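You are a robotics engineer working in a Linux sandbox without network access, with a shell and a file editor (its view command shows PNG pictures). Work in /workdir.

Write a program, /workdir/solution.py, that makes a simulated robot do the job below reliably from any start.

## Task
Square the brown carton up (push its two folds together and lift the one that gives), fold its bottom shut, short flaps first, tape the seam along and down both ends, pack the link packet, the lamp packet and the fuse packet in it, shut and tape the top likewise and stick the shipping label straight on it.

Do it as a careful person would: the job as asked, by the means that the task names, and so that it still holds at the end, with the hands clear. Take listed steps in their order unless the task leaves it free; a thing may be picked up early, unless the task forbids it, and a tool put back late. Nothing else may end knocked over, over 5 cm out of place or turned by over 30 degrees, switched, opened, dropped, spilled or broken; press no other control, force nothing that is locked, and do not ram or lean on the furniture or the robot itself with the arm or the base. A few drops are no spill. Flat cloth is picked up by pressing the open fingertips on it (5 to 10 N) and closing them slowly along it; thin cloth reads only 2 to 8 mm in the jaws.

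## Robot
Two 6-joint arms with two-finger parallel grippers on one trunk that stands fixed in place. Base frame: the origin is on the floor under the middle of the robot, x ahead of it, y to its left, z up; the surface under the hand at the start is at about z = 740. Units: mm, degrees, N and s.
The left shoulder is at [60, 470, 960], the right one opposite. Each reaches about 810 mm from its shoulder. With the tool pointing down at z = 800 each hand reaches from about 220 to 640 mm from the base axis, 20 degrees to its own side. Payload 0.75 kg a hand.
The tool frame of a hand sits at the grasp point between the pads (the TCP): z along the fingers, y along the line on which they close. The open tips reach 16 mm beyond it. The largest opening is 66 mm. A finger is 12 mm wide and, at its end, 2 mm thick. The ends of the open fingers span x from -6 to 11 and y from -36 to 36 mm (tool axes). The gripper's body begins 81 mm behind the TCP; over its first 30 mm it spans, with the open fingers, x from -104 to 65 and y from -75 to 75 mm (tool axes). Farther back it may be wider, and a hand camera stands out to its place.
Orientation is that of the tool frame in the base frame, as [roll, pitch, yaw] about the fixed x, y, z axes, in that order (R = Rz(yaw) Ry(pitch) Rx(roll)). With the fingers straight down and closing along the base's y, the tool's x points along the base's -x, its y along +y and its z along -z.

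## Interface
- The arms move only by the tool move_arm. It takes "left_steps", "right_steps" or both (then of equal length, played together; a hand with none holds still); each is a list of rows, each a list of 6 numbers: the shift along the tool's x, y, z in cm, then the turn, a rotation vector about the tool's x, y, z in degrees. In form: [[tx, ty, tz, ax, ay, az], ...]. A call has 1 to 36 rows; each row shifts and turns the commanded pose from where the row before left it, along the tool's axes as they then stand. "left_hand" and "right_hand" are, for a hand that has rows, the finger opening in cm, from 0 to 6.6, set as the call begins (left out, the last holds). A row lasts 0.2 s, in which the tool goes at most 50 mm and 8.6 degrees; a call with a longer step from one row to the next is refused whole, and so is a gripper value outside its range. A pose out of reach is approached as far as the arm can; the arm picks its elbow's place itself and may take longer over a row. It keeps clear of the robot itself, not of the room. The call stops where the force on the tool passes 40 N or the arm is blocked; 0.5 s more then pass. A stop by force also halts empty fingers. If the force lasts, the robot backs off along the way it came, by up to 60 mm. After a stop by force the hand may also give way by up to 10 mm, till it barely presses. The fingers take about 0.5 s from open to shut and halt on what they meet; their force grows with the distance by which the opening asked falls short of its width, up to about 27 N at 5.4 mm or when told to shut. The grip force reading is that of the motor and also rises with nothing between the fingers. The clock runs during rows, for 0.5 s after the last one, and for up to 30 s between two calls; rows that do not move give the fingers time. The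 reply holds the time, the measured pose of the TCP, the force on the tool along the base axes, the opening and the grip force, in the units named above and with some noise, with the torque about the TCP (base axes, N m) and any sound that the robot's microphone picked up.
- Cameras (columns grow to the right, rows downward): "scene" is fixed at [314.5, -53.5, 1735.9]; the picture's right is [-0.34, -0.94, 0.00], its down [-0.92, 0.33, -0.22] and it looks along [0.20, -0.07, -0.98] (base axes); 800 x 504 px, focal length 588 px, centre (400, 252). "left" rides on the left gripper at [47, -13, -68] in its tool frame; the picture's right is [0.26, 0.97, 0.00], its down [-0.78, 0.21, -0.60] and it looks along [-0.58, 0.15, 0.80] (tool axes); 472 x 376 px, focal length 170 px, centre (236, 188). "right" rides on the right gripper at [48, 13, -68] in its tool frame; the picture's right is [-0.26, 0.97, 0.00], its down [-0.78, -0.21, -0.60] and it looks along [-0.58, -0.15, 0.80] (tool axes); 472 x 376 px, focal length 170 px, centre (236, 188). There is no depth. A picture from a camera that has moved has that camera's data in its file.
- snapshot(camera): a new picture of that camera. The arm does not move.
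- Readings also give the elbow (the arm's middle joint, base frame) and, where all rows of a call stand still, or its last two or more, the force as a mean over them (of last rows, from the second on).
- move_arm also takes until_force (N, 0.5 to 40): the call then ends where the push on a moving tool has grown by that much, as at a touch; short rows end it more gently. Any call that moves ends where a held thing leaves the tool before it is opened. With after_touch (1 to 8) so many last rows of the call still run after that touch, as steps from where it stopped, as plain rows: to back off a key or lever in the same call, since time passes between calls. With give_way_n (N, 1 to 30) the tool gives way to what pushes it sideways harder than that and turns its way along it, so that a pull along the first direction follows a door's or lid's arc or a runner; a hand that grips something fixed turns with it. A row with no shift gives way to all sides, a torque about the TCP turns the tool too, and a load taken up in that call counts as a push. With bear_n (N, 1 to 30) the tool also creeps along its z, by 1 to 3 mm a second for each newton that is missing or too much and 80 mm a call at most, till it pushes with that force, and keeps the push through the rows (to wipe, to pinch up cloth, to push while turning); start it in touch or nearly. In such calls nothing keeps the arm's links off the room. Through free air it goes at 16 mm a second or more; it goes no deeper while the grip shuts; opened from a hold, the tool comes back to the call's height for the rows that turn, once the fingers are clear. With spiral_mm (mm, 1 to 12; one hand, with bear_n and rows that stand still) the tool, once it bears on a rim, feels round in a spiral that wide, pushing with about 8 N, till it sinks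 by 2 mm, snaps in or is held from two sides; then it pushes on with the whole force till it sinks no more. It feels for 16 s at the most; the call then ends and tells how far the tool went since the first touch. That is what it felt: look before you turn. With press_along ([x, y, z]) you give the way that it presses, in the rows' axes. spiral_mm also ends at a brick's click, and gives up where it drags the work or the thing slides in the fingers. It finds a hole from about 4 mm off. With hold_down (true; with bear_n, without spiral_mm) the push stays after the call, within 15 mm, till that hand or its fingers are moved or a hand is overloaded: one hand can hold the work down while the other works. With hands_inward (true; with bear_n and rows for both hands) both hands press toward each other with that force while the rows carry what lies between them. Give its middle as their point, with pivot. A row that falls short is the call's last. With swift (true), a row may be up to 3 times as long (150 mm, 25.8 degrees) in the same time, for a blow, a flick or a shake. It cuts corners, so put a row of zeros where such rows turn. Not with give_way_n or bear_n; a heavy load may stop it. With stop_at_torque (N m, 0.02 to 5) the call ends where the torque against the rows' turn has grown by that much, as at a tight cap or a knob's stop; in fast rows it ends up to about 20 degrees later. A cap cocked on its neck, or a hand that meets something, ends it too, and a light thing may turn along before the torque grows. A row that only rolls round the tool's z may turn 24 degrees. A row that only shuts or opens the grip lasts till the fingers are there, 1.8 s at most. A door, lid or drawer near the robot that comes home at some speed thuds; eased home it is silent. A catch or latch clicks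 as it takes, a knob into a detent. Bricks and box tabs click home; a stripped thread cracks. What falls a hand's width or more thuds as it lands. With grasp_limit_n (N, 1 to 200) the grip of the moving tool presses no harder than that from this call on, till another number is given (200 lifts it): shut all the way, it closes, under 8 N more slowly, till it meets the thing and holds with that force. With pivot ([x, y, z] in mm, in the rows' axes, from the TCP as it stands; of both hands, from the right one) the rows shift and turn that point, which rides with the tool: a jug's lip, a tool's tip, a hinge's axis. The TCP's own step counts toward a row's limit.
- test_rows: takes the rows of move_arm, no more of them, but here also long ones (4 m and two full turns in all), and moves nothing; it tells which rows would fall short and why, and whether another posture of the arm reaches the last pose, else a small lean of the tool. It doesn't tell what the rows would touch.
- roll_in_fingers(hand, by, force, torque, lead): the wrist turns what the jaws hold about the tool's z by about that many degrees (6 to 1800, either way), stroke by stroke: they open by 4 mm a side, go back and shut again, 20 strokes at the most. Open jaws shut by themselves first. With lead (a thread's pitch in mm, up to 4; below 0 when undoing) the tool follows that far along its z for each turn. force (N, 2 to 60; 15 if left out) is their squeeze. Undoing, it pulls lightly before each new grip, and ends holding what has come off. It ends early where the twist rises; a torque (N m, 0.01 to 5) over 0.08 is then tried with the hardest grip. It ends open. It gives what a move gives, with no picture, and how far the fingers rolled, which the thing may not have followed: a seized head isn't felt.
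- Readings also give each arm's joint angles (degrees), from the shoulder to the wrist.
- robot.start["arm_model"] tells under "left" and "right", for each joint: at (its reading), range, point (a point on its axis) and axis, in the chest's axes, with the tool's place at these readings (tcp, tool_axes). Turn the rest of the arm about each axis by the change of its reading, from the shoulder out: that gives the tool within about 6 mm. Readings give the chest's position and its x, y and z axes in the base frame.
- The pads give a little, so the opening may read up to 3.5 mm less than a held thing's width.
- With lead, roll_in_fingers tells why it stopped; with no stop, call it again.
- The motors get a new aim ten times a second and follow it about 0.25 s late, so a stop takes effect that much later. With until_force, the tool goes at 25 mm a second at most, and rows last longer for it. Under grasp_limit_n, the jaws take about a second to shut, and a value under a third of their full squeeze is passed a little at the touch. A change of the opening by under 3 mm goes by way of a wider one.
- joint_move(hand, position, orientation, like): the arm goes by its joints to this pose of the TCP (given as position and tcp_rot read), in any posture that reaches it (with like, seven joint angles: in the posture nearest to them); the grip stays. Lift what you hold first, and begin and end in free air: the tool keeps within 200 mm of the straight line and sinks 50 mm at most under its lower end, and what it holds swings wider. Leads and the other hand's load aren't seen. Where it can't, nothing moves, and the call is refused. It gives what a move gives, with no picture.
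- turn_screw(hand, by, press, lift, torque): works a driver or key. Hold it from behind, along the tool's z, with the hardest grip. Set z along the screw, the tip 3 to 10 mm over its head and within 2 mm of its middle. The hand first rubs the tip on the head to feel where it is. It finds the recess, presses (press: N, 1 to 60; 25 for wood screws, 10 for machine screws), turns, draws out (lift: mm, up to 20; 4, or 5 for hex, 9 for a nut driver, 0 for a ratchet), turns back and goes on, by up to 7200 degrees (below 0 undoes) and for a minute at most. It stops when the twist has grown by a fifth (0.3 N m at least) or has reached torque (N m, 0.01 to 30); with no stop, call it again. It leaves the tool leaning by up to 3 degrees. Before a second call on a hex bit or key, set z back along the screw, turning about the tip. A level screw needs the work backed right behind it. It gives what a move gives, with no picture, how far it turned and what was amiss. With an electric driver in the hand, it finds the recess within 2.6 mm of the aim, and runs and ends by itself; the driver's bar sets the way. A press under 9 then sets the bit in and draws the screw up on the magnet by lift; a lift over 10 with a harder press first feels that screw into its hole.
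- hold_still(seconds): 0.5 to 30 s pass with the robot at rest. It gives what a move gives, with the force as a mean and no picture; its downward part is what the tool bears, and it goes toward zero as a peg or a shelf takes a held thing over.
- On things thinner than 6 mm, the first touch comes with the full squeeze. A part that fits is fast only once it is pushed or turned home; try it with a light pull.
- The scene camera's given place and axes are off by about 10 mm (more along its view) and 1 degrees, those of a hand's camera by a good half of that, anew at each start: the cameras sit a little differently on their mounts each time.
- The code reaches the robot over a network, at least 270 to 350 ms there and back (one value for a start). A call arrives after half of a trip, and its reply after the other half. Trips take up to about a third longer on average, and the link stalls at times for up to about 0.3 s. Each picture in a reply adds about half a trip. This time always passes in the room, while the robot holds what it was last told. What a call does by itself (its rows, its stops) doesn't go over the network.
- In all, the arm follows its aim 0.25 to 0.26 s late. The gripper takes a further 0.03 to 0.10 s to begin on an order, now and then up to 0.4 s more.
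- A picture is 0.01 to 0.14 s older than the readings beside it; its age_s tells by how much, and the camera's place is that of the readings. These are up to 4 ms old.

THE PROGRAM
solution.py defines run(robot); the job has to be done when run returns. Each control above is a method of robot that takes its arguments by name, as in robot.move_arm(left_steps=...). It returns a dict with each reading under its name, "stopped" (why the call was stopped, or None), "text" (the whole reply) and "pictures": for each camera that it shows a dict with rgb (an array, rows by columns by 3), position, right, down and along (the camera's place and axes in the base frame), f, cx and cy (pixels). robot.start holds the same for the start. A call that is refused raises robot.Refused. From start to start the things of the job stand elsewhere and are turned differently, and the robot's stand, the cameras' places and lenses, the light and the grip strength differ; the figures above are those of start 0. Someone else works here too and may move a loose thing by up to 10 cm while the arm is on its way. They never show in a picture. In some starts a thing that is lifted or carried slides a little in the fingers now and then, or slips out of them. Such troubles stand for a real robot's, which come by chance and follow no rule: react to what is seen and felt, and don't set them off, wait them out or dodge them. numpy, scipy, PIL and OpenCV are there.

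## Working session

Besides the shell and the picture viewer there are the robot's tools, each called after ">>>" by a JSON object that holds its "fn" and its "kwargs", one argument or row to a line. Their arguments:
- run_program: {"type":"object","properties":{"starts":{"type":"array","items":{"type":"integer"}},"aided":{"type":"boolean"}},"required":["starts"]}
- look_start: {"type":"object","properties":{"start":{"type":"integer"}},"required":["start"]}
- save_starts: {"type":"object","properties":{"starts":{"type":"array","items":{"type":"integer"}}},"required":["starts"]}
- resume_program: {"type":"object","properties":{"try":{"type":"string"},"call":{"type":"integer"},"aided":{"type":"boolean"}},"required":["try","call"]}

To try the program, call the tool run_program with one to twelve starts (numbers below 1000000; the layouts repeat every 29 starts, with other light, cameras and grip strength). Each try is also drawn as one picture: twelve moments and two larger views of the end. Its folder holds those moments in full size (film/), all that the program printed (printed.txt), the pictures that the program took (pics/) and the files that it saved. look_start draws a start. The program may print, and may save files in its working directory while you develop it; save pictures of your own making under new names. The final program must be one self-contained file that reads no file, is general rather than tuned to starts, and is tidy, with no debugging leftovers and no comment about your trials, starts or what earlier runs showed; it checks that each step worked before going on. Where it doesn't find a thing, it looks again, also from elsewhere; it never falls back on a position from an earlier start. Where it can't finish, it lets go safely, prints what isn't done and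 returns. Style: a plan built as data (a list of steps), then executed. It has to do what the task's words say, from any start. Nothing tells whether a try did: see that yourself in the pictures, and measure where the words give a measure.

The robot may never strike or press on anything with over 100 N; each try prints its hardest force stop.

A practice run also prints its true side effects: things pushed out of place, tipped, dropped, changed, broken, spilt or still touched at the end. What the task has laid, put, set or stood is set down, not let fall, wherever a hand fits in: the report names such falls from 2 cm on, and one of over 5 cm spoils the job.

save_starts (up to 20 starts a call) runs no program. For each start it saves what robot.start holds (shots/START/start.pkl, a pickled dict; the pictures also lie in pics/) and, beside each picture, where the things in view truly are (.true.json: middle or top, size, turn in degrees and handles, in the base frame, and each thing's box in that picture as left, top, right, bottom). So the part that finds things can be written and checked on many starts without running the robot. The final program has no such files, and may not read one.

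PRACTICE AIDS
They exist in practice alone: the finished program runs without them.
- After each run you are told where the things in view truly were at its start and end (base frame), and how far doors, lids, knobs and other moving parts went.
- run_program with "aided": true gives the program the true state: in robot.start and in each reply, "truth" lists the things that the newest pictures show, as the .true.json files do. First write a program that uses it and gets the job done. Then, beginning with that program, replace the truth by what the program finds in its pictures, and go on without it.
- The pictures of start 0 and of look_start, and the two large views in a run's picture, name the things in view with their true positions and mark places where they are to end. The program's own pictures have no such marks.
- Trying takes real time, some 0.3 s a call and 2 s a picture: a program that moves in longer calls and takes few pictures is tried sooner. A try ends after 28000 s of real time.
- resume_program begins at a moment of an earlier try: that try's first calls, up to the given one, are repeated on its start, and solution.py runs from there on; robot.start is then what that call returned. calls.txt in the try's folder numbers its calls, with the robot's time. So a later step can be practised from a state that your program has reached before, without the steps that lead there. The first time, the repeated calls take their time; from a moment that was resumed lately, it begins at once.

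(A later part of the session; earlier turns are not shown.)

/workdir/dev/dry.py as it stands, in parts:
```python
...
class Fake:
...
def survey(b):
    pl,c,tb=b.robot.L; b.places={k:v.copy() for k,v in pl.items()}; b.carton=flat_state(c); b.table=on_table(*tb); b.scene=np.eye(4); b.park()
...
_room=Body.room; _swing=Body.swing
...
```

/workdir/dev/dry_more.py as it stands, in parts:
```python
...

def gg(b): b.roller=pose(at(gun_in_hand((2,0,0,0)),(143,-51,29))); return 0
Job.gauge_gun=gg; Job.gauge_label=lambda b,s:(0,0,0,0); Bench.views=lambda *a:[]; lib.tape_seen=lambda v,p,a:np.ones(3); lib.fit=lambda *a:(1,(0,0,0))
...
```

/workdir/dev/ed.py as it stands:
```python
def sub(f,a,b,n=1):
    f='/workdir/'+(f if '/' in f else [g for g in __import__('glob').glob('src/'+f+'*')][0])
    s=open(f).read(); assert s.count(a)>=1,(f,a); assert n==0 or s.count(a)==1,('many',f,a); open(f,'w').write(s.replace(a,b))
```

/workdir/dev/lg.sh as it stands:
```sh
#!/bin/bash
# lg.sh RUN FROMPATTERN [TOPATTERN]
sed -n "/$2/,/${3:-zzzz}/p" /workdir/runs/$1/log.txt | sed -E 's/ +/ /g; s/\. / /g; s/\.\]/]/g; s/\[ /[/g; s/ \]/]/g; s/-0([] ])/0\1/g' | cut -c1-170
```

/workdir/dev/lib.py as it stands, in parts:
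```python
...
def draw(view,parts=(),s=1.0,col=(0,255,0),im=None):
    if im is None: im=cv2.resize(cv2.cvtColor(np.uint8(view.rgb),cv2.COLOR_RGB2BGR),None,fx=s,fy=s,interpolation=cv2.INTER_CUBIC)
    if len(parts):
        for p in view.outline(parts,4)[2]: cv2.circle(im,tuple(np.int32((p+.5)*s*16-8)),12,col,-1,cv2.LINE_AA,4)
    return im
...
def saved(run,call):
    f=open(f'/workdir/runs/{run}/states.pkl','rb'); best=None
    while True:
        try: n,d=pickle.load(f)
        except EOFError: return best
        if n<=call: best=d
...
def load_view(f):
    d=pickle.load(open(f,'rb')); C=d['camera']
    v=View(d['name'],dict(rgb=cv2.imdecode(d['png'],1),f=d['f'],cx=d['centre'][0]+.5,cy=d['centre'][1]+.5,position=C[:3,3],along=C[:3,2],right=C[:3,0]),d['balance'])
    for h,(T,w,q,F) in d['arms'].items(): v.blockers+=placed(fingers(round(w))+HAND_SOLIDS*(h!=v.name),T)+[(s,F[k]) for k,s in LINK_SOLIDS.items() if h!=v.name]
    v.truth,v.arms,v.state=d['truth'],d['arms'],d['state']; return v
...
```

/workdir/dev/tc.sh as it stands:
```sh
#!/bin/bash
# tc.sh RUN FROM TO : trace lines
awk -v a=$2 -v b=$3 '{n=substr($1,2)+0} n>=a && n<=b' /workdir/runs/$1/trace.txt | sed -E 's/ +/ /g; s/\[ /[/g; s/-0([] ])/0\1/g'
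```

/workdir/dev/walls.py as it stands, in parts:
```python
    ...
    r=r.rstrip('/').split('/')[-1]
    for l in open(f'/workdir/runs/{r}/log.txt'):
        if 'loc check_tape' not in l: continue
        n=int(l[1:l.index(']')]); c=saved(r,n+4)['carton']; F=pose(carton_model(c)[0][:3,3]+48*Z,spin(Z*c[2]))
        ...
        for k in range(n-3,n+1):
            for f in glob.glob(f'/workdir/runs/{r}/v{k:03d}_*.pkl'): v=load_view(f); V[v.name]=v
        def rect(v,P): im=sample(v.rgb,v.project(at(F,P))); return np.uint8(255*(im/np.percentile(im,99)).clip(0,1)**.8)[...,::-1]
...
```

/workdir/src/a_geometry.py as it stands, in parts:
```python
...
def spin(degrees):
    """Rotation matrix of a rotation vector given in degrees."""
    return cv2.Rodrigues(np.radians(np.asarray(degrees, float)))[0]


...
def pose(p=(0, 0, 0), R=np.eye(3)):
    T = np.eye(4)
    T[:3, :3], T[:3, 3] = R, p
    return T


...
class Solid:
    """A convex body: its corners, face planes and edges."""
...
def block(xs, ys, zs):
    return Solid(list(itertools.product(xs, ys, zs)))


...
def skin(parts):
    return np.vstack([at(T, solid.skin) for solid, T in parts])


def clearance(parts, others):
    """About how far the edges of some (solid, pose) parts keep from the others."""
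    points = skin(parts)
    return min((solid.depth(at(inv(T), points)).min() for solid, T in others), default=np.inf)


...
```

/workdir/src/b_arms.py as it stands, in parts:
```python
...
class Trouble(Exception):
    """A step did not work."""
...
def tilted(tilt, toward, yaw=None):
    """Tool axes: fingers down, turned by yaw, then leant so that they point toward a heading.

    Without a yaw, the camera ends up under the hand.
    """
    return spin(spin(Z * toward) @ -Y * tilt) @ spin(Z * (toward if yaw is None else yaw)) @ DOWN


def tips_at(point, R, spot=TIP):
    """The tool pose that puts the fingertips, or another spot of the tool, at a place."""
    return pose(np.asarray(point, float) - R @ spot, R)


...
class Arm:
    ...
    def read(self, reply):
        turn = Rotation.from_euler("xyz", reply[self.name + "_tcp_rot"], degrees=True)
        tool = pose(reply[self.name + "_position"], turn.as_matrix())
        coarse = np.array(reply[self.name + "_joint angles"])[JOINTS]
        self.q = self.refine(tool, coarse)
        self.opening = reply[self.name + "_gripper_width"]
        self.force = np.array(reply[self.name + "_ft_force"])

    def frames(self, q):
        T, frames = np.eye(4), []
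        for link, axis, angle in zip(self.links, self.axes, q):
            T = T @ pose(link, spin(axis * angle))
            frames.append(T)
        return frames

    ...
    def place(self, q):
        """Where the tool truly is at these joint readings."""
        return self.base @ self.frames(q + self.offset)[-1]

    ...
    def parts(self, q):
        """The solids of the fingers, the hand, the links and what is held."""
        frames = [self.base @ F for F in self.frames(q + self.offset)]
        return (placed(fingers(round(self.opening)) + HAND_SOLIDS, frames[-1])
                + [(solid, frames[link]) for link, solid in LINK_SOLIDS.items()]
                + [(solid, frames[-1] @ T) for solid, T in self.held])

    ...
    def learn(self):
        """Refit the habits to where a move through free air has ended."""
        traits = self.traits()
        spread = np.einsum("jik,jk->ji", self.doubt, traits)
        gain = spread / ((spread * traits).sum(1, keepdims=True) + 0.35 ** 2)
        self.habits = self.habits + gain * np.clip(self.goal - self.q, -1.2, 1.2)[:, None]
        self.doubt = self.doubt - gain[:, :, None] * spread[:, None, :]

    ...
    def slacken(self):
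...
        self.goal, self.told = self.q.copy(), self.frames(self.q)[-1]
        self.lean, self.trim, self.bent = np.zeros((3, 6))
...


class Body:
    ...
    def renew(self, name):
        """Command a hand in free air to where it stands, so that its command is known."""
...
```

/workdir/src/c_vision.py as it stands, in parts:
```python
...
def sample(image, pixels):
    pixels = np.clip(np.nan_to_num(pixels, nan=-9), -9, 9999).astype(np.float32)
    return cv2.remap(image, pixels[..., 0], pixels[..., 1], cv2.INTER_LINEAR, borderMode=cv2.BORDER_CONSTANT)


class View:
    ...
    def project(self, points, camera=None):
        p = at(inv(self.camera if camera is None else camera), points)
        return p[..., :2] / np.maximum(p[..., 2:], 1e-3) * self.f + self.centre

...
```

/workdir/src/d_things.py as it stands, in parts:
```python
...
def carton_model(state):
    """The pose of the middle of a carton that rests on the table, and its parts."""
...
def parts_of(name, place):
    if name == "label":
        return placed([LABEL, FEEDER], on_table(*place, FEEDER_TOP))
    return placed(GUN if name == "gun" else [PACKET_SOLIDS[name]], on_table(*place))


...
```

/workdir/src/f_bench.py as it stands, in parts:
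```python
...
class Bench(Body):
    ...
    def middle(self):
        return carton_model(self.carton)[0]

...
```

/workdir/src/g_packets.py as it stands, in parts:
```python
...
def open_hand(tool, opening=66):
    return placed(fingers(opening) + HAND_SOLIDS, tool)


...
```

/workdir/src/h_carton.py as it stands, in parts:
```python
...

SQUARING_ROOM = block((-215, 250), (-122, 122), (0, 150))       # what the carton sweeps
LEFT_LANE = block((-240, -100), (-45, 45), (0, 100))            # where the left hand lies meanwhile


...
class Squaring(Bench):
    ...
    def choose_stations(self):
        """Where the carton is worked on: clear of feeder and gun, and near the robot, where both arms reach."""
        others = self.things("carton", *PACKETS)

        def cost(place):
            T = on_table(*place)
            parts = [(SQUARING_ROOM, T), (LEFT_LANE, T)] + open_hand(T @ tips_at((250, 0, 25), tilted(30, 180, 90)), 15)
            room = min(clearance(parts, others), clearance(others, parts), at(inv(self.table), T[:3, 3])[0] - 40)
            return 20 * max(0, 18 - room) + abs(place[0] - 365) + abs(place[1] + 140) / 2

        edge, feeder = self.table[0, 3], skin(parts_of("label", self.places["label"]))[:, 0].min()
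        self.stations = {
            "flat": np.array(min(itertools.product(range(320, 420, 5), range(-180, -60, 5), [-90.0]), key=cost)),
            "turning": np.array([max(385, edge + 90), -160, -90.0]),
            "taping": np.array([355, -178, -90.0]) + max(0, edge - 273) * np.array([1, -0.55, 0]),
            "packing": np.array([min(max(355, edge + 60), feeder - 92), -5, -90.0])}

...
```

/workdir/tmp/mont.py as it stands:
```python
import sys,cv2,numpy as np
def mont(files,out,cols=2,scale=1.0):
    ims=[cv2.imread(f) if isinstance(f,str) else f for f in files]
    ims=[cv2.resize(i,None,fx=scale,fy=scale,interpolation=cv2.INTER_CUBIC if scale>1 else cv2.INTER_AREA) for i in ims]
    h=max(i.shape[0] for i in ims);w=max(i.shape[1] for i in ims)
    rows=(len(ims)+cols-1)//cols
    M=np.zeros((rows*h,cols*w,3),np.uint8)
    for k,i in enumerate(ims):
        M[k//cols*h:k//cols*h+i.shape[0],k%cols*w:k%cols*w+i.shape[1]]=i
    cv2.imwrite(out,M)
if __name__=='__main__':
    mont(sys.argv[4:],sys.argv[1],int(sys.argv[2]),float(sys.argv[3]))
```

>>> {"fn": "run_program", "kwargs": {
  "starts": [0,29],
  "aided": true
}}

```text
start 0: the program ran to its end; ended at 80 s after 16 calls; force stops 0; side effects: none; picture: runs/053_start0/film.png
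truly, at the start (base frame, mm): brown carton middle [471.0, -169.0, 742.0], turned -73.0 degrees; link packet middle [359.0, 21.0, 757.0], turned 165.0 degrees; brown carton inside top [431.0, -181.0, 813.0], turned -73.0 degrees; lamp packet middle [522.0, 42.0, 759.0], turned -70.0 degrees; fuse packet middle [448.0, 192.0, 755.0], turned 75.0 degrees; shipping label middle [641.0, 92.0, 815.0], turned -82.0 degrees; brown carton left bottom flap middle [386.0, -163.0, 748.0], turned to 0.0 degrees (shut 90.0, open 0.0); brown carton front bottom flap middle [391.0, -193.0, 742.0], turned to 0.0 degrees (shut 90.0, open 0.0); brown carton left wall middle [462.0, -140.0, 748.0], turned to 2.0 degrees (shut 90.0, open 0.0); brown carton back bottom flap middle [431.0, -327.0, 751.0], turned to 0.0 degrees (shut 90.0, open 0.0); brown carton left top flap middle [539.0, -117.0, 748.0], turned to 0.0 degrees (shut 90.0, open 0.0); brown carton back wall middle [511.0, -303.0, 751.0], turned to 178.0 degrees (shut 90.0, open 0.0); brown carton front top flap middle [551.0, -144.0, 742.0], turned to 0.0 degrees (shut 90.0, open 0.0); brown carton back top flap middle [592.0, -278.0, 751.0], turned to 0.0 degrees (shut 90.0, open 0.0); label feeder middle [674.0, 96.0, 777.0], turned -82.0 degrees
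truly, at the end (base frame, mm): brown carton middle [471.0, -169.0, 742.0], turned -73.0 degrees; link packet middle [359.0, 21.0, 757.0], turned 165.0 degrees; brown carton inside top [431.0, -181.0, 813.0], turned -73.0 degrees; lamp packet middle [522.0, 42.0, 759.0], turned -70.0 degrees; fuse packet middle [448.0, 192.0, 755.0], turned 75.0 degrees; shipping label middle [641.0, 92.0, 815.0], turned -82.0 degrees; red tape gun middle [531.0, -532.0, 769.0], turned -7.0 degrees
truly, parts that move: brown carton left bottom flap turns from 90 (shut) to 0 (open) degrees: 0 at the start, 0 to 0 on the way, 0 at the end; brown carton front bottom flap turns from 90 (shut) to 0 (open) degrees: 0 at the start, 0 to 0 on the way, 0 at the end; brown carton left wall turns from 90 (shut) to 0 (open) degrees: 2 at the start, 2 to 2 on the way, 2 at the end; brown carton back bottom flap turns from 90 (shut) to 0 (open) degrees: 0 at the start, 0 to 0 on the way, 0 at the end; brown carton left top flap turns from 90 (shut) to 0 (open) degrees: 0 at the start, 0 to 0 on the way, 0 at the end; brown carton back wall turns from 90 (shut) to 0 (open) degrees: 178 at the start, 178 to 178 on the way, 178 at the end; brown carton front top flap turns from 90 (shut) to 0 (open) degrees: 0 at the start, 0 to 0 on the way, 0 at the end; brown carton back top flap turns from 90 (shut) to 0 (open) degrees: 0 at the start, 0 to 0 on the way, 0 at the end

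start 29: the program ran to its end; ended at 78 s after 18 calls; force stops 0; side effects: none; picture: runs/053_start29/film.png
truly, at the start (base frame, mm): link packet middle [359.0, 21.0, 757.0], turned 165.0 degrees; brown carton inside top [431.0, -181.0, 813.0], turned -73.0 degrees; lamp packet middle [522.0, 42.0, 759.0], turned -70.0 degrees; fuse packet middle [448.0, 192.0, 755.0], turned 75.0 degrees; shipping label middle [641.0, 92.0, 815.0], turned -82.0 degrees; brown carton left bottom flap middle [386.0, -163.0, 748.0], turned to 0.0 degrees (shut 90.0, open 0.0); brown carton front bottom flap middle [391.0, -193.0, 742.0], turned to 0.0 degrees (shut 90.0, open 0.0); brown carton back bottom flap middle [431.0, -327.0, 751.0], turned to 0.0 degrees (shut 90.0, open 0.0); brown carton left wall middle [462.0, -140.0, 748.0], turned to 2.0 degrees (shut 90.0, open 0.0); brown carton back wall middle [511.0, -303.0, 751.0], turned to 178.0 degrees (shut 90.0, open 0.0); brown carton left top flap middle [539.0, -117.0, 748.0], turned to 0.0 degrees (shut 90.0, open 0.0); brown carton front top flap middle [551.0, -144.0, 742.0], turned to 0.0 degrees (shut 90.0, open 0.0); brown carton back top flap middle [592.0, -278.0, 751.0], turned to 0.0 degrees (shut 90.0, open 0.0); red tape gun middle [531.0, -532.0, 769.0], turned -7.0 degrees
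truly, at the end (base frame, mm): link packet middle [359.0, 21.0, 757.0], turned 165.0 degrees; brown carton inside top [431.0, -181.0, 813.0], turned -73.0 degrees; lamp packet middle [522.0, 42.0, 759.0], turned -70.0 degrees; fuse packet middle [448.0, 192.0, 755.0], turned 75.0 degrees; shipping label middle [641.0, 92.0, 815.0], turned -82.0 degrees; red tape gun middle [531.0, -532.0, 769.0], turned -7.0 degrees
truly, parts that move: brown carton left bottom flap turns from 90 (shut) to 0 (open) degrees: 0 at the start, 0 to 0 on the way, 0 at the end; brown carton front bottom flap turns from 90 (shut) to 0 (open) degrees: 0 at the start, 0 to 0 on the way, 0 at the end; brown carton back bottom flap turns from 90 (shut) to 0 (open) degrees: 0 at the start, 0 to 0 on the way, 0 at the end; brown carton left wall turns from 90 (shut) to 0 (open) degrees: 2 at the start, 2 to 2 on the way, 2 at the end; brown carton back wall turns from 90 (shut) to 0 (open) degrees: 178 at the start, 178 to 178 on the way, 178 at the end; brown carton left top flap turns from 90 (shut) to 0 (open) degrees: 0 at the start, 0 to 0 on the way, 0 at the end; brown carton front top flap turns from 90 (shut) to 0 (open) degrees: 0 at the start, 0 to 0 on the way, 0 at the end; brown carton back top flap turns from 90 (shut) to 0 (open) degrees: 0 at the start, 0 to 0 on the way, 0 at the end
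```

```bash
cd /workdir; cat runs/053_start*/log.txt | sed -E 's/np.float64//g; s/ +/ /g' | cut -c1-400
```

```text
stay [array([ 0. , -0. , -0.2, -0. , 0.1, 0.1]), array([ 0. , -0. , 0. , -0.1, -0.1, 0. ])]
0 [(0.7), (0.4)]; 1 [(0.9), (0.8)]; 2 [(0.4), (0.9)]; [6] right hand out of reach, approached as far as the arm can: row 9 (row 9: the arm can't take that pose from this posture; short by 42.0 mm and 13.0 degrees)
3 a move was stopped: out of reach
4 [(1.4), (0.6)]; 5 [(0.9), (1.2)]; 6 [(0.9), (0.4)]; 7 [(0.9), (0.7)]; 8 [(0.6), (0.9)]; 9 [(1.2), (0.6)]; 10 [(0.6), (1.3)]; 11 [(0.6), (0.8)]; 12 [(0.7), (0.7)]; 13 [(0.6), (0.6)]; 
[array([[ 0. , 0.6, 0.3, 0.3, 0.2, 0.1],
 [-1. , -0.9, -1. , -1. , -0.9, -1.1],
 [ 0.2, 1.2, 0.4, -0.1, -0.1, 0.1]]), array([[ 0.1, 0.6, 0.4, 0.3, 0.3, 0.1],
 [-1. , -0.9, -1. , -1.1, -1.1, -1. ],
 [ 0.1, 0.7, 0.3, -0.1, 0. , 0. ]])]
stay [array([ 0. , -0.1, 0.1, -0. , -0.4, 0. ]), array([ 0.1, 0. , -0.2, 0.1, 0.1, -0. ])]
renew [array([ 0. , 0.2, 0.1, -0.1, -0.4, 0. ]), array([ 0. , 0.2, -0.2, 0.1, 0.2, -0.1])]
0 [(0.6), (0.7)]; 1 [(0.4), (0.3)]; 2 [(0.5), (0.2)]; 3 [(0.4), (0.3)]; 4 [(0.4), (0.4)]; 5 [(0.4), (0.3)]; 6 [(0.2), (0.4)]; 7 [(0.6), (0.5)]; 8 [(0.5), (0.2)]; 9 [(0.3), (0.3)]; 10 [(0.2), (0.2)]; 11 [(0.3), (0.3)]; 12 [(0.3), (0.3)]; 13 [(0.4), (0.2)]; 
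[array([[ 0.1, 0.6, 0.4, 0.2, 0.3, 0.2],
 [-1. , -1.1, -1.1, -0.8, -1. , -0.9],
 [-0. , 0.1, 0.1, -0.1, 0.1, 0.1]]), array([[ 0.1, 0.6, 0.4, 0.2, 0.2, 0.1],
 [-1. , -1.2, -1.1, -0.8, -1. , -0.9],
 [-0.1, 0.1, 0.1, -0. , -0. , 0.1]])]
```

```bash
cd /workdir
python - <<'E'
import sys; sys.path.insert(0,'dev')
from ed import sub
sub('b','''BIAS = np.array([0, 0.5, 0.3, 0, 0, 0])                        # degrees by which a joint stands short anyway
''','')
sub('b',"np.column_stack([FRICTION, -np.ones(6), BIAS])","np.column_stack([FRICTION, -np.ones(6), np.zeros(6)])")
sub('b',"np.diag([0.15, 0.35, 0.5])","np.diag([0.15, 0.3, 0.2])")
sub('b',"FRICTION = np.array([0.08, 0.7, 0.35, 0.15, 0.15, 0.15]) ","FRICTION = np.array([0.08, 0.65, 0.35, 0.2, 0.2, 0.15])  ")
sub('b','''        self.lean, self.trim, self.bent = np.zeros((3, 6))
        self.habits''','''        self.habits''')
sub('b','''        self.push, self.spot, self.held = np.zeros(3), TIP, []
        self.read(start)
        self.goal, self.told = self.q.copy(), self.frames(self.q)[-1]
''','''        self.spot, self.held = TIP, []
        self.read(start)
        self.slacken()
''')
sub('b','''        """After a stop, the command is where the arm stands."""''','''        """At the start and after a stop, the command is only about where the arm stands."""''')
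sub('b','''        self.push = np.zeros(3)


class Body''','''        self.push, self.known = np.zeros(3), False


class Body''')
sub('b','''like=np.insert(arm.q, 2, 0).tolist()))
''','''like=np.insert(arm.q, 2, 0).tolist()))
            arm.known = True
''')
sub('b','''        obstacles, best = self.obstacles(), (-np.inf, None)
''','''        for name in goals:
            if not self.arms[name].known:
                self.renew(name)
        obstacles, best = self.obstacles(), (-np.inf, None)
''')
sub('b','''        for name in goals:
            if not self.arms[name].held:
                self.arms[name].learn()
''','''        for arm in map(self.arms.get, goals):
            if abs(arm.q - arm.goal).max() > 20:
                arm.slacken()
                raise Trouble(f"the {arm.name} arm has taken another posture")
            if not arm.held:
                arm.learn()
''')
E
cat dev/dry.py | head -60; cat src/g_packets.py
```

```text
"""python dev/dry.py LAYOUTS... : run the plan on an ideal kinematic robot with ideal eyes"""
import sys,os
sys.path.insert(0,'/workdir/dev')
import lib
from lib import *
lib.DRY=True
def layout(k):
    f=f'/workdir/ck/layout{k}.pkl'
    if not os.path.exists(f):
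        s0=pickle.load(open(f'/workdir/shots/{k}/start.pkl','rb')); T={}
        for g in glob.glob(f'/workdir/shots/{k}/pics/*.true.json'): T.update({t['name'].replace('brown carton ',''):t for t in json.load(open(g))['things']})
        P=lambda n,a=0:np.r_[T[n]['centre'][:2],T[n]['yaw']+a]
        pl={n:P(n+' packet') for n in PACKETS}; pl['label']=P('shipping label',90); V=[View('scene',s0['pictures']['scene'])]
        pl['gun']=P('red tape gun') if 'red tape gun' in T else {1:np.r_[480,-470,10.],6:np.r_[464,-506,10.]}.get(k,find_gun(V)[1])
        c=true_state(T,flat_state(find_flat(V))); tb=search(V,"table",0,[oblong((0,400),(-800,0))],np.arange(-12,13,2),((100,700),(-560,560)),"grey")[0]
        pickle.dump((pl,c[:3],tb),open(f,'wb'))
    return pickle.load(open(f,'rb'))
class Fake:
    Refused=KeyError; truth={}
    def __init__(s,k): s.start=pickle.load(open(f'/workdir/shots/{k}/start.pkl','rb')); s.n=0; s.last={'time_s':0}; s.L=layout(k)
    def __getattr__(s,k):
        def f(**kw):
            s.n+=1; s.last['time_s']+=.9+.2*max([len(v) for n,v in kw.items() if n.endswith('_steps')]+[0])
            for h in HANDS:
                if h+'_hand' in kw:
                    w=kw[h+'_hand']*10; a=s.b.arms[h]
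                    for n,p in s.b.places.items():
                        if w==0 and clearance(placed(fingers(0),a.aimed),parts_of(n,p))<0: w={'gun':21.7,'label':0}.get(n) if n not in PACKETS else PACKETS[n][0]-1
                    a.opening=w
            return {}
        return f
def take(b,r):
    for a in b.arms.values(): a.q=a.goal.copy()
    if abs(b.right.push[1])>15: b.right.q=b.right.solve(shifted(b.right.now,12*Y),b.right.q)
    if b.right.push.any(): b.sounds+=['rip']*6+['snap']
def survey(b):
    pl,c,tb=b.robot.L; b.places={k:v.copy() for k,v in pl.items()}; b.carton=flat_state(c); b.table=on_table(*tb); b.scene=np.eye(4); b.park()
Body.take=take; Bench.find=lambda *a,**k:None; Bench.locate=lambda *a,**k:0.; PLAN[0].actions[0]=(survey,)
Job.seen_inside=lambda b,n:n not in b.places and not b.taken
_room=Body.room; _swing=Body.swing
def room(b,*a): r=_room(b,*a); b._r.append(r); return r
def swing(b,*a,**k):
    b._r=[]; _swing(b,*a,**k)
    if max(b._r)<0 or len(b._r)>16: print('   route',who(),len(b._r),round(max(b._r)))
Body.room=room; Body.swing=swing
_set=Job.set_packet
def setp(b,n,h,p): print('  ',n,h[0],round(np.degrees(np.arccos(-b.arms[h].aimed[2,2].clip(-1,1)))),p.round(),end=''); _set(b,n,h,p)
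Job.set_packet=setp
if os.path.exists('/workdir/dev/dry_more.py'): exec(open('/workdir/dev/dry_more.py').read())
def go(r,last=None):
    b=r.b=Job(r); t=time.time()
    for i,step in enumerate(PLAN[:last]):
        try:
            for f,*a in step.actions: f(b,*a)
        except Trouble as e:
            import traceback; print(' FAIL',step.what,e,[f'{f.name}:{f.lineno}' for f in traceback.extract_tb(e.__traceback__)][1:4]); return False
    print(' ok',r.n,'calls',round(r.last['time_s']),'s cpu',round(time.time()-t),[v[:2].round().tolist() for v in b.stations.values()]); report(); return True
if __name__=='__main__':
    for k in sys.argv[2:] or range(19):
        r=Fake(int(k)); print(k,r.L[2],end=''); go(r,int(sys.argv[1]))
# ---------------------------------------------------------------- the packets

WORK_ZONE = block((0, 900), (-800, 118), (TABLE, TABLE + 175))
BEDS = {"link": (30.0, 7.0), "lamp": (-30.0, 7.0), "fuse": (0.0, 44.0)}    # along the carton, and height


def raised(tool, height):
    """The same pose with the fingertips at a height over the table."""
    return shifted(tool, Z * (TABLE + height - at(tool, TIP)[2]))


def moving_holds(name, side=0):
    """Tool poses on a packet for carrying it about, the handiest first; side leans them across it."""
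    return [tips_at((0, 0, PACKETS[name][2] - 19 + abs(side) / 6), spin(Y * side) @ tilted(tilt, toward))
            for tilt in (0, 20, -20, 38, -38, 50, 59) for toward in (90, -90)]


def packing_holds(name):
    """Shallow holds near one end, with which the hand fits between the carton's flaps."""
    hold = tips_at((0, 21, PACKETS[name][2] - 12), tilted(0, 90))
    return [hold, pose(R=spin(Z * 180)) @ hold]


def open_hand(tool, opening=66):
    return placed(fingers(opening) + HAND_SOLIDS, tool)


class Packing(Bench):
    """Moving the packets out of the way, and into the carton."""

    def can_take(self, hand, tool, others):
        """Whether an open hand can come down to this pose between the other things."""
        return (all(self.arms[hand].postures(shifted(tool, step)) for step in (0 * Z, 65 * Z, 8 * X))
                and clearance(open_hand(tool), others + placed(FURNITURE, np.eye(4))) > 3
                and self.arms[hand].entry([shifted(tool, 65 * Z), tool]) is not None)

    def awkward(self, name, place, others):
        """0 for a packet that lies aside, ready for packing; 1 if the left hand can take it with ease; else 2."""
        T, zones = on_table(*place), [(WORK_ZONE, np.eye(4)), (LEFT_LANE, on_table(*self.stations["flat"]))]
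        if clearance(parts_of(name, place), zones) > 0 and any(
                self.can_take("left", T @ hold, others + zones[:1]) for hold in packing_holds(name)):
            return 0
        return 1 if any(self.can_take("left", T @ hold, others) for hold in moving_holds(name)[:6]) else 2

    def free_places(self, name, others):
        """Places with room for a packet and fingers: those at the far left first, from the robot outward."""
        for gap_wanted, across, turn, along in itertools.product(
                (22, 17), range(-50, -420, -20), (0, 90), range(22, 330, 8)):
            T = self.table @ pose((along + turn / 4, across, 0), spin(Z * turn))
            place = np.r_[T[:2, 3], heading(T[:, 0])]
            if clearance(parts_of(name, place), others) > gap_wanted:
                yield place

    def next_shift(self, levels):
        """A packet, hand, hold and new place with which the table gets tidier."""
        for side, wanted, name in itertools.product((0, 14, -14), (0, 1), levels):
            if levels[name] <= wanted:
                continue
            others, T = self.things(name), on_table(*self.places[name])
            holds = [(hand, hold) for hold in moving_holds(name, side) for hand in HANDS[:1 + wanted]
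                     if self.can_take(hand, T @ hold, others)][:4]
            for place in self.free_places(name, others) if holds else ():
                if self.awkward(name, place, others) > wanted:
                    continue
                for (hand, hold), turn in itertools.product(holds, (0, 180)):
                    if self.can_take(hand, on_table(*place + turn * Z) @ hold, others):
                        return name, hand, hold, place + turn * Z
        raise Trouble("there is no way to move the packets aside")

    def make_room(self):
        """Lay the packets that are still loose at the left, out of the carton's way."""
        loose = [name for name in PACKETS if name not in self.packed]
        for _ in range(8):
            self.park()
            self.find(*loose)
            levels = {name: self.awkward(name, self.places[name], self.things(name, "carton")) for name in loose}
            if not any(levels.values()):
                return
            name, hand, hold, place = self.next_shift(levels)
            self.pick_packet(name, hand, hold)
            self.set_packet(name, hand, place)
        raise Trouble("the packets are still in the way")

    def pick_packet(self, name, hand, hold):
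        arm, thought = self.arms[hand], self.places[name]
        tool = on_table(*thought) @ hold
        self.reach(**{hand: [shifted(tool, 65 * Z), tool], hand + "_hand": 6.6})
        self.find(name, hands=(hand,))
        place = self.places[name]
        place[2] = thought[2] + wrap(place[2] - thought[2], 180)
        if np.linalg.norm(place - thought) > 15:
            raise Trouble(f"the {name} packet has moved")
        tool = on_table(*place) @ hold
        self.move(**{hand: shifted(tool, 28 * Z)})
        self.settle(hand)
        self.move(**{hand: tool}, speed=60)
        self.grip(6, 18, **{hand: 0})
        if abs(arm.opening + 1.5 - PACKETS[name][0]) > 5:
            raise Trouble(f"the {name} packet is not in the fingers")
        arm.held, self.taken[hand] = [(PACKET_SOLIDS[name], inv(hold))], (name, self.places.pop(name))
        self.move(**{hand: shifted(tool, 65 * Z)}, speed=90, carrying=True)

    def still_holding(self, hand, width):
        if abs(self.arms[hand].opening - width) > 8:
            raise Trouble(f"the {self.taken[hand][0]} has slipped out of the fingers")

    def set_packet(self, name, hand, place):
        tool = on_table(*place, 1) @ inv(self.arms[hand].held[0][1])
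        self.reach(**{hand: [shifted(tool, 65 * Z), tool]}, carrying=True)
        self.still_holding(hand, PACKETS[name][0])
        self.move(**{hand: tool}, speed=70, carrying=True)
        self.let_go(hand, PACKETS[name][0] + 12)
        self.places[name] = place
        self.move(**{hand: shifted(tool, 65 * Z)})

    def way_in(self, name):
        """Tool poses that bring a packet, low end first, from over the carton down to its bed."""
        def over(x, side):
            lean = pose(R=spin(-Y * side) @ spin(X * 15))
            lowest, tips = at(lean, PACKET_SOLIDS[name].points)[:, 2].min(), at(lean @ hold, TIP)
            return on_table(*self.carton[PLACE]) @ pose((x, 25 - tips[1], height - lowest)) @ lean @ hold

        (along, height), hold = BEDS[name], packing_holds(name)[0]
        bed = over(along, 6 * np.sign(along))
        return [raised(over(-15, 6), 225), raised(bed, 125), bed]

    def seen_inside(self, name):
        """Whether a packet shows in the carton."""
        floor = [(block((-85, 85), (-55, 55), (30, 70)), on_table(*self.carton[PLACE]))]
        mouth = [(block((-100, 100), (-70, 70), (170, 171)), floor[0][1])]
        for view in self.views("left"):
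            distance = np.linalg.norm(view.camera[:3, 3] - floor[0][1][:3, 3])
            if (view.shows(name) * view.cover(floor) * view.cover(mouth)).sum() * (distance / view.f) ** 2 > 500:
                return True
        return False

    def pack(self, name):
        self.park()
        if not self.seen_inside(name):
            self.make_room()
            T, others = on_table(*self.places[name]), self.things(name)
            holds = [hold for hold in packing_holds(name) if self.can_take("left", T @ hold, others)]
            if not holds:
                raise Trouble(f"there is no room to take the {name} packet")
            self.pick_packet(name, "left", holds[0])
            self.locate()
            self.reach(left=self.way_in(name), carrying=True)
            self.still_holding("left", PACKETS[name][0])
            self.locate("left")
            way = self.way_in(name)
            self.move(left=way[0], carrying=True)
            self.settle("left")
            self.move(left=way[1:], speed=60, carrying=True)
            self.let_go("left", PACKETS[name][0] + 10)
            self.move(left=way[1::-1], speed=90)
            if not self.seen_inside(name):
                raise Trouble(f"the {name} packet does not show in the carton")
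        self.packed.append(name)
        self.places.pop(name, None)
```

```bash
cd /workdir; cat src/k_label.py; dev/lg.sh 047_start5 "STEP 2" | head -30
```

```text
# ---------------------------------------------------------------- the label

LABEL_SPOT = pose((0, -35, CARD))       # in the rim's frame: along the seam, on the near half
LABEL_GRIP = -35 * X


def on_label(point, tilt, skew):
    """The tool with its pads above and below the label, in the label's frame; skew turns it in their plane."""
    return tips_at(point, tilted(tilt, 0, 90) @ spin(Y * skew))


def label_in_hand(skew, numbers):
    """The held label's pose in the tool, from how far it has slid along and across, drooped and turned."""
    along, across, droop, turn = numbers
    return (inv(on_label(0 * X, 90, skew)) @ pose(R=spin(Y * droop) @ spin(Z * turn))
            @ pose((along, across, 0) - LABEL_GRIP))


class Labelling(Folding, Squaring):
    """The left hand peels the label off and lays it down; the right one presses it on."""

    def peeling_way(self, skew):
        T = on_table(*self.places["label"], FEEDER_TOP)
        return [T @ on_label((x, 0, z), 68, skew) for x, z in ((-100, 35), (-68, 3), (-35, -2), (-65, 0), (-135, 12))]

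    def laying_way(self, skew, sits=(0, 0, 0, 0)):
        """Down along an arc about the label's far end, which touches first."""
        along, across, _, turn = sits
        T = self.rim @ LABEL_SPOT @ pose((50, -across, 0), spin(-Z * turn))
        return [T @ on_label(spin(Y * angle) @ -X * (84 + along) + up * Z, 52, skew)
                for angle, up in ((46, 25), (46, 0), (35, 0), (20, 0), (10, 0), (3, 0))]

    def gauge_label(self, skew):
        """Look how the label sits in the left hand."""
        share, sits = best_fit(self.views("right"), lambda p: [(LABEL, self.left.now @ label_in_hand(skew, p))],
                               [(0, 0, 8, turn) for turn in (0, -12, 12)], (4, 6, 5, 8), "white", None, (14, 9, 5, 3))
        if share < 0.2:
            raise Trouble("the label is not in the fingers")
        return sits

    def label_skew(self):
        """The least by which the hand must take the label askew in order to reach it."""
        for skew in sorted(range(-25, 46, 5), key=abs):
            if self.left.entry([shifted(tool, (10, -10, 0)) for tool in self.peeling_way(skew)]) is not None:
                return skew
        raise Trouble("the label is out of reach")

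    def peel_label(self):
        self.park()
        self.find("label")
        skew = self.label_skew()
        if abs(skew) > 5:
            self.stations["labelling"] = self.stations["taping"] + skew * Z
            self.stand("labelling", 90)
            self.park()
        self.reach(left=self.peeling_way(skew), left_hand=6.6)
        self.find("label", hands=("left",))
        way = self.peeling_way(skew)
        self.reach(left=way)
        self.move(left=way[1], left_hand=2.4, speed=60)
        self.settle("left")
        self.move(left=way[2], speed=40)
        self.settle("left")
        self.grip(5, 200, left=0)
        self.taken["left"] = ("label", skew)
        self.move(left=way[3:], speed=40)
        self.left.held = [(LABEL, label_in_hand(skew, (0, 0, 8, 0)))]

    def stick_label(self):
        def dab(x, z=0.0):
            return self.rim @ LABEL_SPOT @ tips_at((x, 0, z), tilted(25, 180), HEEL)

        if "left" not in self.taken:
            self.peel_label()
        skew = self.taken["left"][1]
        self.reach(right=[dab(125, 45), dab(-40)], right_hand=6.6)
        self.locate("right")
        self.reach(left=self.laying_way(skew))
        self.settle("left")
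        way = self.laying_way(skew, self.gauge_label(skew))
        self.move(left=way[0], speed=40)
        self.settle("left")
        self.move(left=way[1:], speed=40, rest=1)
        self.move(right=dab(20, 22), right_hand=3)
        self.move(right=dab(20), push={"right": -8 * Z}, speed=40, rest=2)
        self.let_go("left", 6)
        self.move(left=shifted(way[-1], self.bear(X, -30)), speed=30)
        self.move(left=shifted(way[-1], self.bear(X, -110) + 70 * Z))
        places = (20, 0, -20, -40, 40)
        self.move(right=[dab(x, z) for x in places for z in (12, 0, 0, 12)][3:], speed=60,
                  push={"right": [-force * Z for _ in places for force in (0, 3, 9, 0)][3:]})
        self.move(right=dab(110, 70), right_hand=6.6)

    def check_label(self):
        self.park("left")
        self.locate("right")
        share, (along, across, turn) = fit(
            self.views("right"), lambda p: [(LABEL, self.rim @ LABEL_SPOT @ pose((*p[:2], 0), spin(Z * p[2])))],
            (0, 0, 0), (12, 12, 8), "white", None, (16, 10, 5, 3))
        if share < 0.4 or abs(turn) > 8 or max(abs(along) - 35, -across) > 12:
            raise Trouble("the label does not lie straight on the carton")


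STEP 2 square the carton up call 102 t 201
DO square call 102 t 201
[105] loc square:157 [442 -267 -59 0 2] 1.0 err [-0.2 -0.2 -0.5 -0.1 0.2] fl [0 0 0 0] [0 0]
[108] loc lay_straight:62 [442 -267 -59 0 2] 1.0 err [-0.3 -0.2 -0.5 -0.1 0.2] fl [0 0 0 0] [0 0]
[110] loc lay_straight:67 [442 -267 -59 0 2] 0.99 err [-0.3 -0.2 -0.5 0 0.2] fl [0 0 0 0] [0 0]
[119] loc lay_straight:62 [401 -211 -56 0 2] 0.99 err [0.6 0.4 -0.6 0.2 0.2] fl [0 0 0 0] [0 0]
[121] loc lay_straight:67 [401 -211 -56 0 2] 1.0 err [0.4 0.4 -0.6 0 0.2] fl [0 0 0 0] [0 0]
[131] loc lay_straight:62 [368 -152 -92 0 2] 0.96 err [0.6 0.7 -0.5 0 0.2] fl [0 0 0 0] [0 0]
[135] loc brace:84 [368 -153 -91 0 2] 0.98 err [0.4 0 -0.5 0 0.2] fl [0 0 0 0] [0 0]
[147] loc square:161 [372 -123 -92 0 66] 0.94 err [0.4 0 -0.5 0 0.1] fl [0 0 0 0] [0 0]
[151] loc brace:84 [372 -122 -92 0 66] 0.82 err [0.3 0.2 -0.5 0 0.1] fl [0 0 0 0] [0 0]
 [154] stopped in row 5 (left hand): the force on the tool passed its limit at 40 N (the readings are from after the stop); the commanded pose is now the measured one
 at ['square:173', 'overbend:146', 'move:340', 'play:371'] 154
Trying to square the carton up: a move was stopped: stopped in row 5 (left hand): the force on the tool passed its limit at 40 N (the readings are from after the stop); t
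DO square call 160 t 304
[163] loc square:157 [372 -121 -92 0 64] 0.97 err [0.4 0.5 -0.6 0 0.1] fl [0 0 0 0] [0 0]
[167] loc brace:84 [372 -121 -92 0 64] 0.82 err [0.2 0.3 -0.6 0 0.1] fl [0 0 0 0] [0 0]
 [171] stopped in row 5 (left hand): the force on the tool passed its limit at 42 N (the readings are from after the stop); the commanded pose is now the measured one
 at ['square:173', 'overbend:146', 'move:340', 'play:371'] 171
Trying to square the carton up: a move was stopped: stopped in row 5 (left hand): the force on the tool passed its limit at 42 N (the readings are from after the stop); t
FAILED
```

```bash
cd /workdir; dev/tc.sh 047_start5 148 155 | cut -c1-170; for s in 0 6 8 9; do grep -m1 "overbend:146" runs/047_start$s/trace.txt | sed -E 's/ +/ /g' | cut -c1-80; done; ls runs/047_start5/film | tr '\n' ' '; sed -n '152,155p' runs/047_start5/calls.txt; cat > tmp/t5.py <<'E'
import sys; sys.path.insert(0,'/workdir/dev')
from lib import *
d=saved('047_start5',154); a=d['arms']['left']; print(a.q,a.goal,d['places'],d['table'][:2,3])
names='f1 f2 rail wrist housing camera upper fore fore2'.split()
for n,p in zip(names,a.parts(a.q)):
    s=skin([p]); print(n,s.min(0).round(),s.max(0).round(),{k:round(clearance([p],parts_of(k,v))) for k,v in d['places'].items() if clearance([p],parts_of(k,v))<25})
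v=load_view(sorted(glob.glob('/workdir/runs/047_start5/v149_scene.pkl'))[0]); im=draw(v,a.parts(a.q),2); cv2.imwrite('tmp/m.png',im[250:850,350:1150])
E
python tmp/t5.py
```

```text
[148] brace:82 l [374 32 805] e[-3 -1 1] F[-4 2 3] w66 r [367 -249 913] e[0 -2 -3] F[-5 -2 1] w66 
[152] brace:86 l [373 20 755] e[-4 -4 4] F[-3 2 4] w66 r [368 -248 890] e[1 -1 0] F[0 0 3] w48 
[153] settle:394 l [377 23 751] e[0 -1 -1] F[0 1 2] w66 
[155] recover:16 l [380 22 743] e[0 0 0] F[4 -4 -3] w66 
[151] overbend:146 l [371 32 744] e[3 7 0] F[-10 15 17] w65 r [ 365 -234 864] e[
[121] overbend:146 l [369 31 744] e[ 5 6 -0] F[-7 12 17] w65 r [ 367 -236 866] e
[151] overbend:146 l [366 31 743] e[ 3 6 -0] F[-6 10 17] w65 r [ 366 -237 863] e
[98] overbend:146 l [361 27 743] e[ 1 6 -0] F[-8 12 14] w66 r [ 349 -238 864] e[
00_0s.png 01_24s.png 02_65s.png 03_89s.png 04_109s.png 05_141s.png 06_158s.png 07_203s.png 08_225s.png 09_258s.png 10_311s.png 11_331s.png 152 288.1 s move_arm
153 289.2 s move_arm
154 291.1 s move_arm
155 292.5 s move_arm
[  40.5   47.5   98.1   96.3   41.5 -135.2] [  41.7   48.    97.    96.7   41.2 -135.2] {'gun': array([ 445.5, -564.3,   14.8]), 'label': array([490.5, 143.5,  -3.7]), 'lamp': array([246.8, 226.3,  -0.4]), 'fuse': array([319.3, 167.5,  -0.7]), 'link': array([390.7, 223.9,  -0.7])} [200.5 277.2]
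f1 [412.  19. 739.] [443. 108. 819.] {'label': 16}
f2 [321.  20. 740.] [349. 111. 820.] {'fuse': 17}
rail [308.  83. 778.] [459. 142. 840.] {'label': 1, 'fuse': 9}
wrist [353. 103. 795.] [416. 233. 911.] {}
housing [350.  41. 867.] [416. 131. 958.] {}
camera [357. 104. 743.] [410. 146. 782.] {'fuse': 16, 'link': 24}
upper [ 47. 247. 938.] [ 317.  494. 1206.] {}
fore [197. 182. 937.] [ 391.  368. 1161.] {}
fore2 [295. 141. 830.] [442. 278. 980.] {}
```

View /workdir/tmp/m.png

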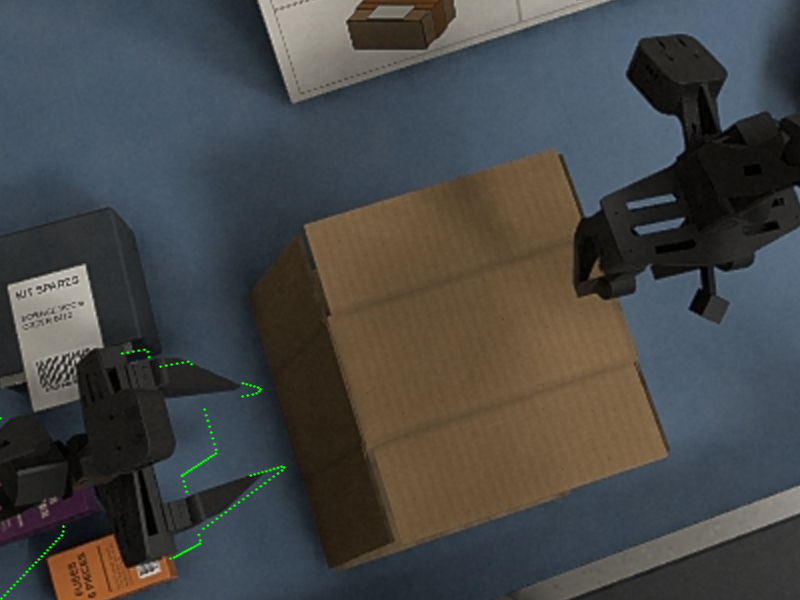

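```bash
cd /workdir; python - <<'E'
import sys; sys.path.insert(0,'dev')
from ed import sub
sub('h','''SQUARING_ROOM = block((-215, 250), (-122, 122), (0, 150))       # what the carton sweeps
LEFT_LANE = block((-240, -100), (-45, 45), (0, 100))            # where the left hand lies meanwhile
''','''# What the carton sweeps as it is squared, and where the left hand lies meanwhile, from the flat carton's middle.
SQUARING_ROOM = Solid([(x, y, z) for x, z in ((-170, 0), (170, 0), (170, 150), (-230, 150), (-288, 76))
                       for y in (-120, 120)])
LEFT_LANE = Solid([(x, side * y, z) for x, y in ((-170, 50), (-240, 80), (-295, 80), (-335, 36))
                   for side in (1, -1) for z in (0, 100)])
''')
sub('h','''open_hand(T @ tips_at((250, 0, 25), tilted(30, 180, 90)), 15)''','''open_hand(T @ tips_at((190, 0, 5), tilted(30, 180, 90)), 15)''')
sub('h',"range(320, 420, 5), range(-180, -60, 5)","range(300, 420, 5), range(-195, -100, 5)")
sub('h',"abs(place[1] + 140) / 2","abs(place[1] + 150) / 2")
sub('h','''            return 20 * max(0, 18 - room)''','''            self._room = getattr(self, "_room", {}); self._room[tuple(place)] = room
            return 20 * max(0, 18 - room)''')
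sub('dev/dry_more.py','(2,0,0,0)','(1,5,0,0)',0)
E
cat > tmp/t_st.py <<'E'
import sys; sys.path.insert(0,'/workdir/dev')
from dry import *
for k in range(19):
    r=Fake(k); b=r.b=Job(r); survey(b); b.choose_stations(); print(k,b.stations['flat'][:2],round(b._room[tuple(b.stations['flat'])]),b.places['label'].round(),b.table[:2,3].round())
E
python tmp/t_st.py | sed -E 's/ +/ /g; s/\.//g'; sed -i '/self._room/d' src/h_carton.py; cat dev/dry_more.py | cut -c1-220
```

```text
0 [ 365 -150] 26 [646 92 8] [299 275]
1 [ 365 -150] 30 [573 90 0] [228 340]
2 [ 415 -105] -20 [570 143 2] [304 320]
3 [ 415 -150] 7 [609 62 -8] [368 316]
4 [ 365 -150] 44 [630 99 14] [312 296]
5 [ 300 -150] 18 [490 144 -4] [200 277]
6 [ 365 -150] 29 [572 87 -0] [244 324]
7 [ 365 -150] 34 [644 70 29] [292 272]
8 [ 365 -150] 28 [625 41 0] [297 276]
9 [ 350 -150] 20 [549 68 -27] [245 325]
10 [ 365 -150] 29 [615 95 -7] [300 328]
11 [ 365 -150] 41 [640 76 18] [284 140]
12 [ 325 -150] 21 [521 20 -11] [176 252]
13 [ 340 -150] 21 [532 12 -2] [200 274]
14 [ 365 -150] 29 [623 40 0] [296 288]
15 [ 365 -150] 41 [631 86 16] [284 272]
16 [ 365 -150] 32 [591 106 3] [236 320]
17 [ 365 -150] 27 [564 44 -3] [240 288]
18 [ 365 -150] 21 [663 144 3] [260 384]
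_entry=Arm.entry; _reach=Body.reach
def reach(b,left=None,right=None,**k):
    try: _reach(b,left,right,**k)
    except Trouble:
        for h,w in zip(HANDS,(left,right)):
            if w is not None and b.arms[h].entry(np.reshape(w,(-1,4,4))) is None:
                a=b.arms[h]; print('\n  ',h,[(round(np.linalg.norm(at(T,-200*Z)-a.shoulder)),*[q[3:].round().astype(int).tolist() for q in a.postures(T)[:1]]) for T in np.reshape(w,(-1,4,4))])
        raise
Body.reach=reach
_onward=Arm.onward
def onward(a,q,T,*m):
    try: return _onward(a,q,T,*m)
    except Trouble:
        if sys._getframe(1).f_code.co_name=='move': print('\n  from',q,a.postures(T),round(np.linalg.norm(at(T,-200*Z)-a.shoulder)))
        raise
Arm.onward=onward

def gg(b): b.roller=pose(at(gun_in_hand((1,5,0,0)),(143,-51,29))); return 0
Job.gauge_gun=gg; Job.gauge_label=lambda b,s:(0,0,0,0); Bench.views=lambda *a:[]; lib.tape_seen=lambda v,p,a:np.ones(3); lib.fit=lambda *a:(1,(0,0,0))
_play=Body.play; WORST={}
def play(b,track,**k):
    f=sys._getframe(1)
    while f.f_code.co_name in('move','stay','grip','roll','settle'): f=f.f_back
    if f.f_code.co_name!='swing' and os.environ.get('V'):
        w=f'{f.f_code.co_name}:{f.f_lineno}'; n=len(next(iter(track.values())))
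        for i in list(range(0,n,3))+[n-1]:
            Q={h:track[h][i][0] if h in track else a.goal for h,a in b.arms.items()}; P={h:a.parts(Q[h]) for h,a in b.arms.items()}
            vals={'arms':min(clearance(P['left'],P['right']),clearance(P['right'],P['left']))-15}
            for h in track:
                a=b.arms[h]; vals[h[0]+'reach']=588-np.linalg.norm(a.frames(Q[h])[4][:3,3]-a.shoulder); vals[h[0]+'q5']=abs(Q[h][4])-10
                vals[h[0]+'things']=clearance(P[h][2:9],b.things('carton')+placed(FURNITURE,np.eye(4)))-3
                C=carton_model(b.carton)[1]
                if f.f_code.co_name in('pack','stick_label','peel_label','pick_packet','check_tape','lay_tape'): vals[h[0]+'carton']=min(clearance(P[h][2:9],C),clearance(C,P[h][2:9]))-3
            for key,v in vals.items():
                if v<0: WORST[w,key]=min(WORST.get((w,key),0),v)
    return _play(b,track,**k)
Body.play=play
def report():
    if WORST: print('    '+', '.join(f'{w} {k} {v:.0f}' for (w,k),v in WORST.items()))
    WORST.clear()
```

```bash
cd /workdir; cat > tmp/t_tape.py <<'E'
import sys; sys.path.insert(0,'/workdir/dev')
from lib import *
for r in sys.argv[1:]:
    for l in open(f'/workdir/runs/{r}/log.txt'):
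        if 'loc check_tape' not in l: continue
        n=int(l[1:l.index(']')]); c=saved(r,n+4)['carton']; F=pose(carton_model(c)[0][:3,3]+48*Z,spin(Z*c[2]))
        V={}
        for k in range(n-3,n+1):
            for f in glob.glob(f'/workdir/runs/{r}/v{k:03d}_*.pkl'): v=load_view(f); V[v.name]=v
        def o(v,P):
            G=np.array(P)[:,None]+np.r_[-50,-42,-34,-10,0,10,34,42,50][None,:,None]*Y
            t=sample(cv2.GaussianBlur(v.tone,(0,0),1.2),v.project(at(F,G))); t=t[...,0]-t[...,1]
            mid,ref=np.median(t[:,3:6],1),np.median(t[:,[0,1,2,6,7,8]],1)
            return ' '.join(f'{100*(m-a):.0f}' for m,a in zip(mid,ref))+f' /{ref.mean():.2f}'
        print(r,n,'L',o(V['left'],[(-103.5,0,-d) for d in (11,26,46)]),'| R',o(V['right'],[(103.5,0,-d) for d in (11,26,46)]))
        T=[(x,0,3.5) for x in range(-90,91,20)]
        print('    S',o(V['scene'],T),'| l',o(V['left'],T),'| r',o(V['right'],T))
E
python tmp/t_tape.py 047_start0 047_start6 047_start8 047_start9 052_start9
```

```text
047_start0 279 L 0 0 0 /0.00 | R -45 -45 -44 /0.45
    S -5 -0 -1 2 12 21 20 1 3 4 /0.85 | l 0 0 0 0 0 0 0 0 0 0 /0.00 | r 0 0 0 0 0 0 0 0 0 0 /0.00
047_start6 240 L 3 1 0 /0.92 | R -1 -0 -0 /0.87
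    S 64 60 56 54 51 48 44 39 40 7 /0.90 | l 16 12 13 12 9 7 6 4 -0 -3 /0.77 | r 8 17 25 31 35 38 41 39 44 34 /0.81
047_start6 326 L -0 1 -0 /0.90 | R 0 -0 1 /0.86
    S 59 56 53 51 49 47 45 43 42 51 /0.90 | l 13 12 10 8 8 8 9 10 9 8 /0.75 | r 40 41 42 43 43 43 45 45 43 41 /0.83
047_start8 274 L 0 0 0 /0.00 | R 27 28 26 /0.61
    S -42 -46 -27 102 75 75 73 71 71 67 /0.85 | l 0 0 0 0 0 0 0 0 0 0 /0.00 | r -10 -11 -15 -18 -19 -8 11 28 38 41 /0.58
047_start9 217 L 1 2 -1 /0.90 | R 62 1 0 /0.88
    S 79 77 76 75 76 76 75 73 71 70 /0.92 | l 9 7 5 5 5 6 7 7 7 5 /0.73 | r -6 -0 7 14 19 22 24 28 28 29 /0.80
052_start9 256 L 44 45 47 /0.91 | R 56 51 52 /0.87
    S 78 76 75 76 76 76 74 72 71 71 /0.92 | l 11 9 7 6 6 7 7 7 6 5 /0.73 | r -4 2 9 14 18 20 22 23 24 26 /0.80
```

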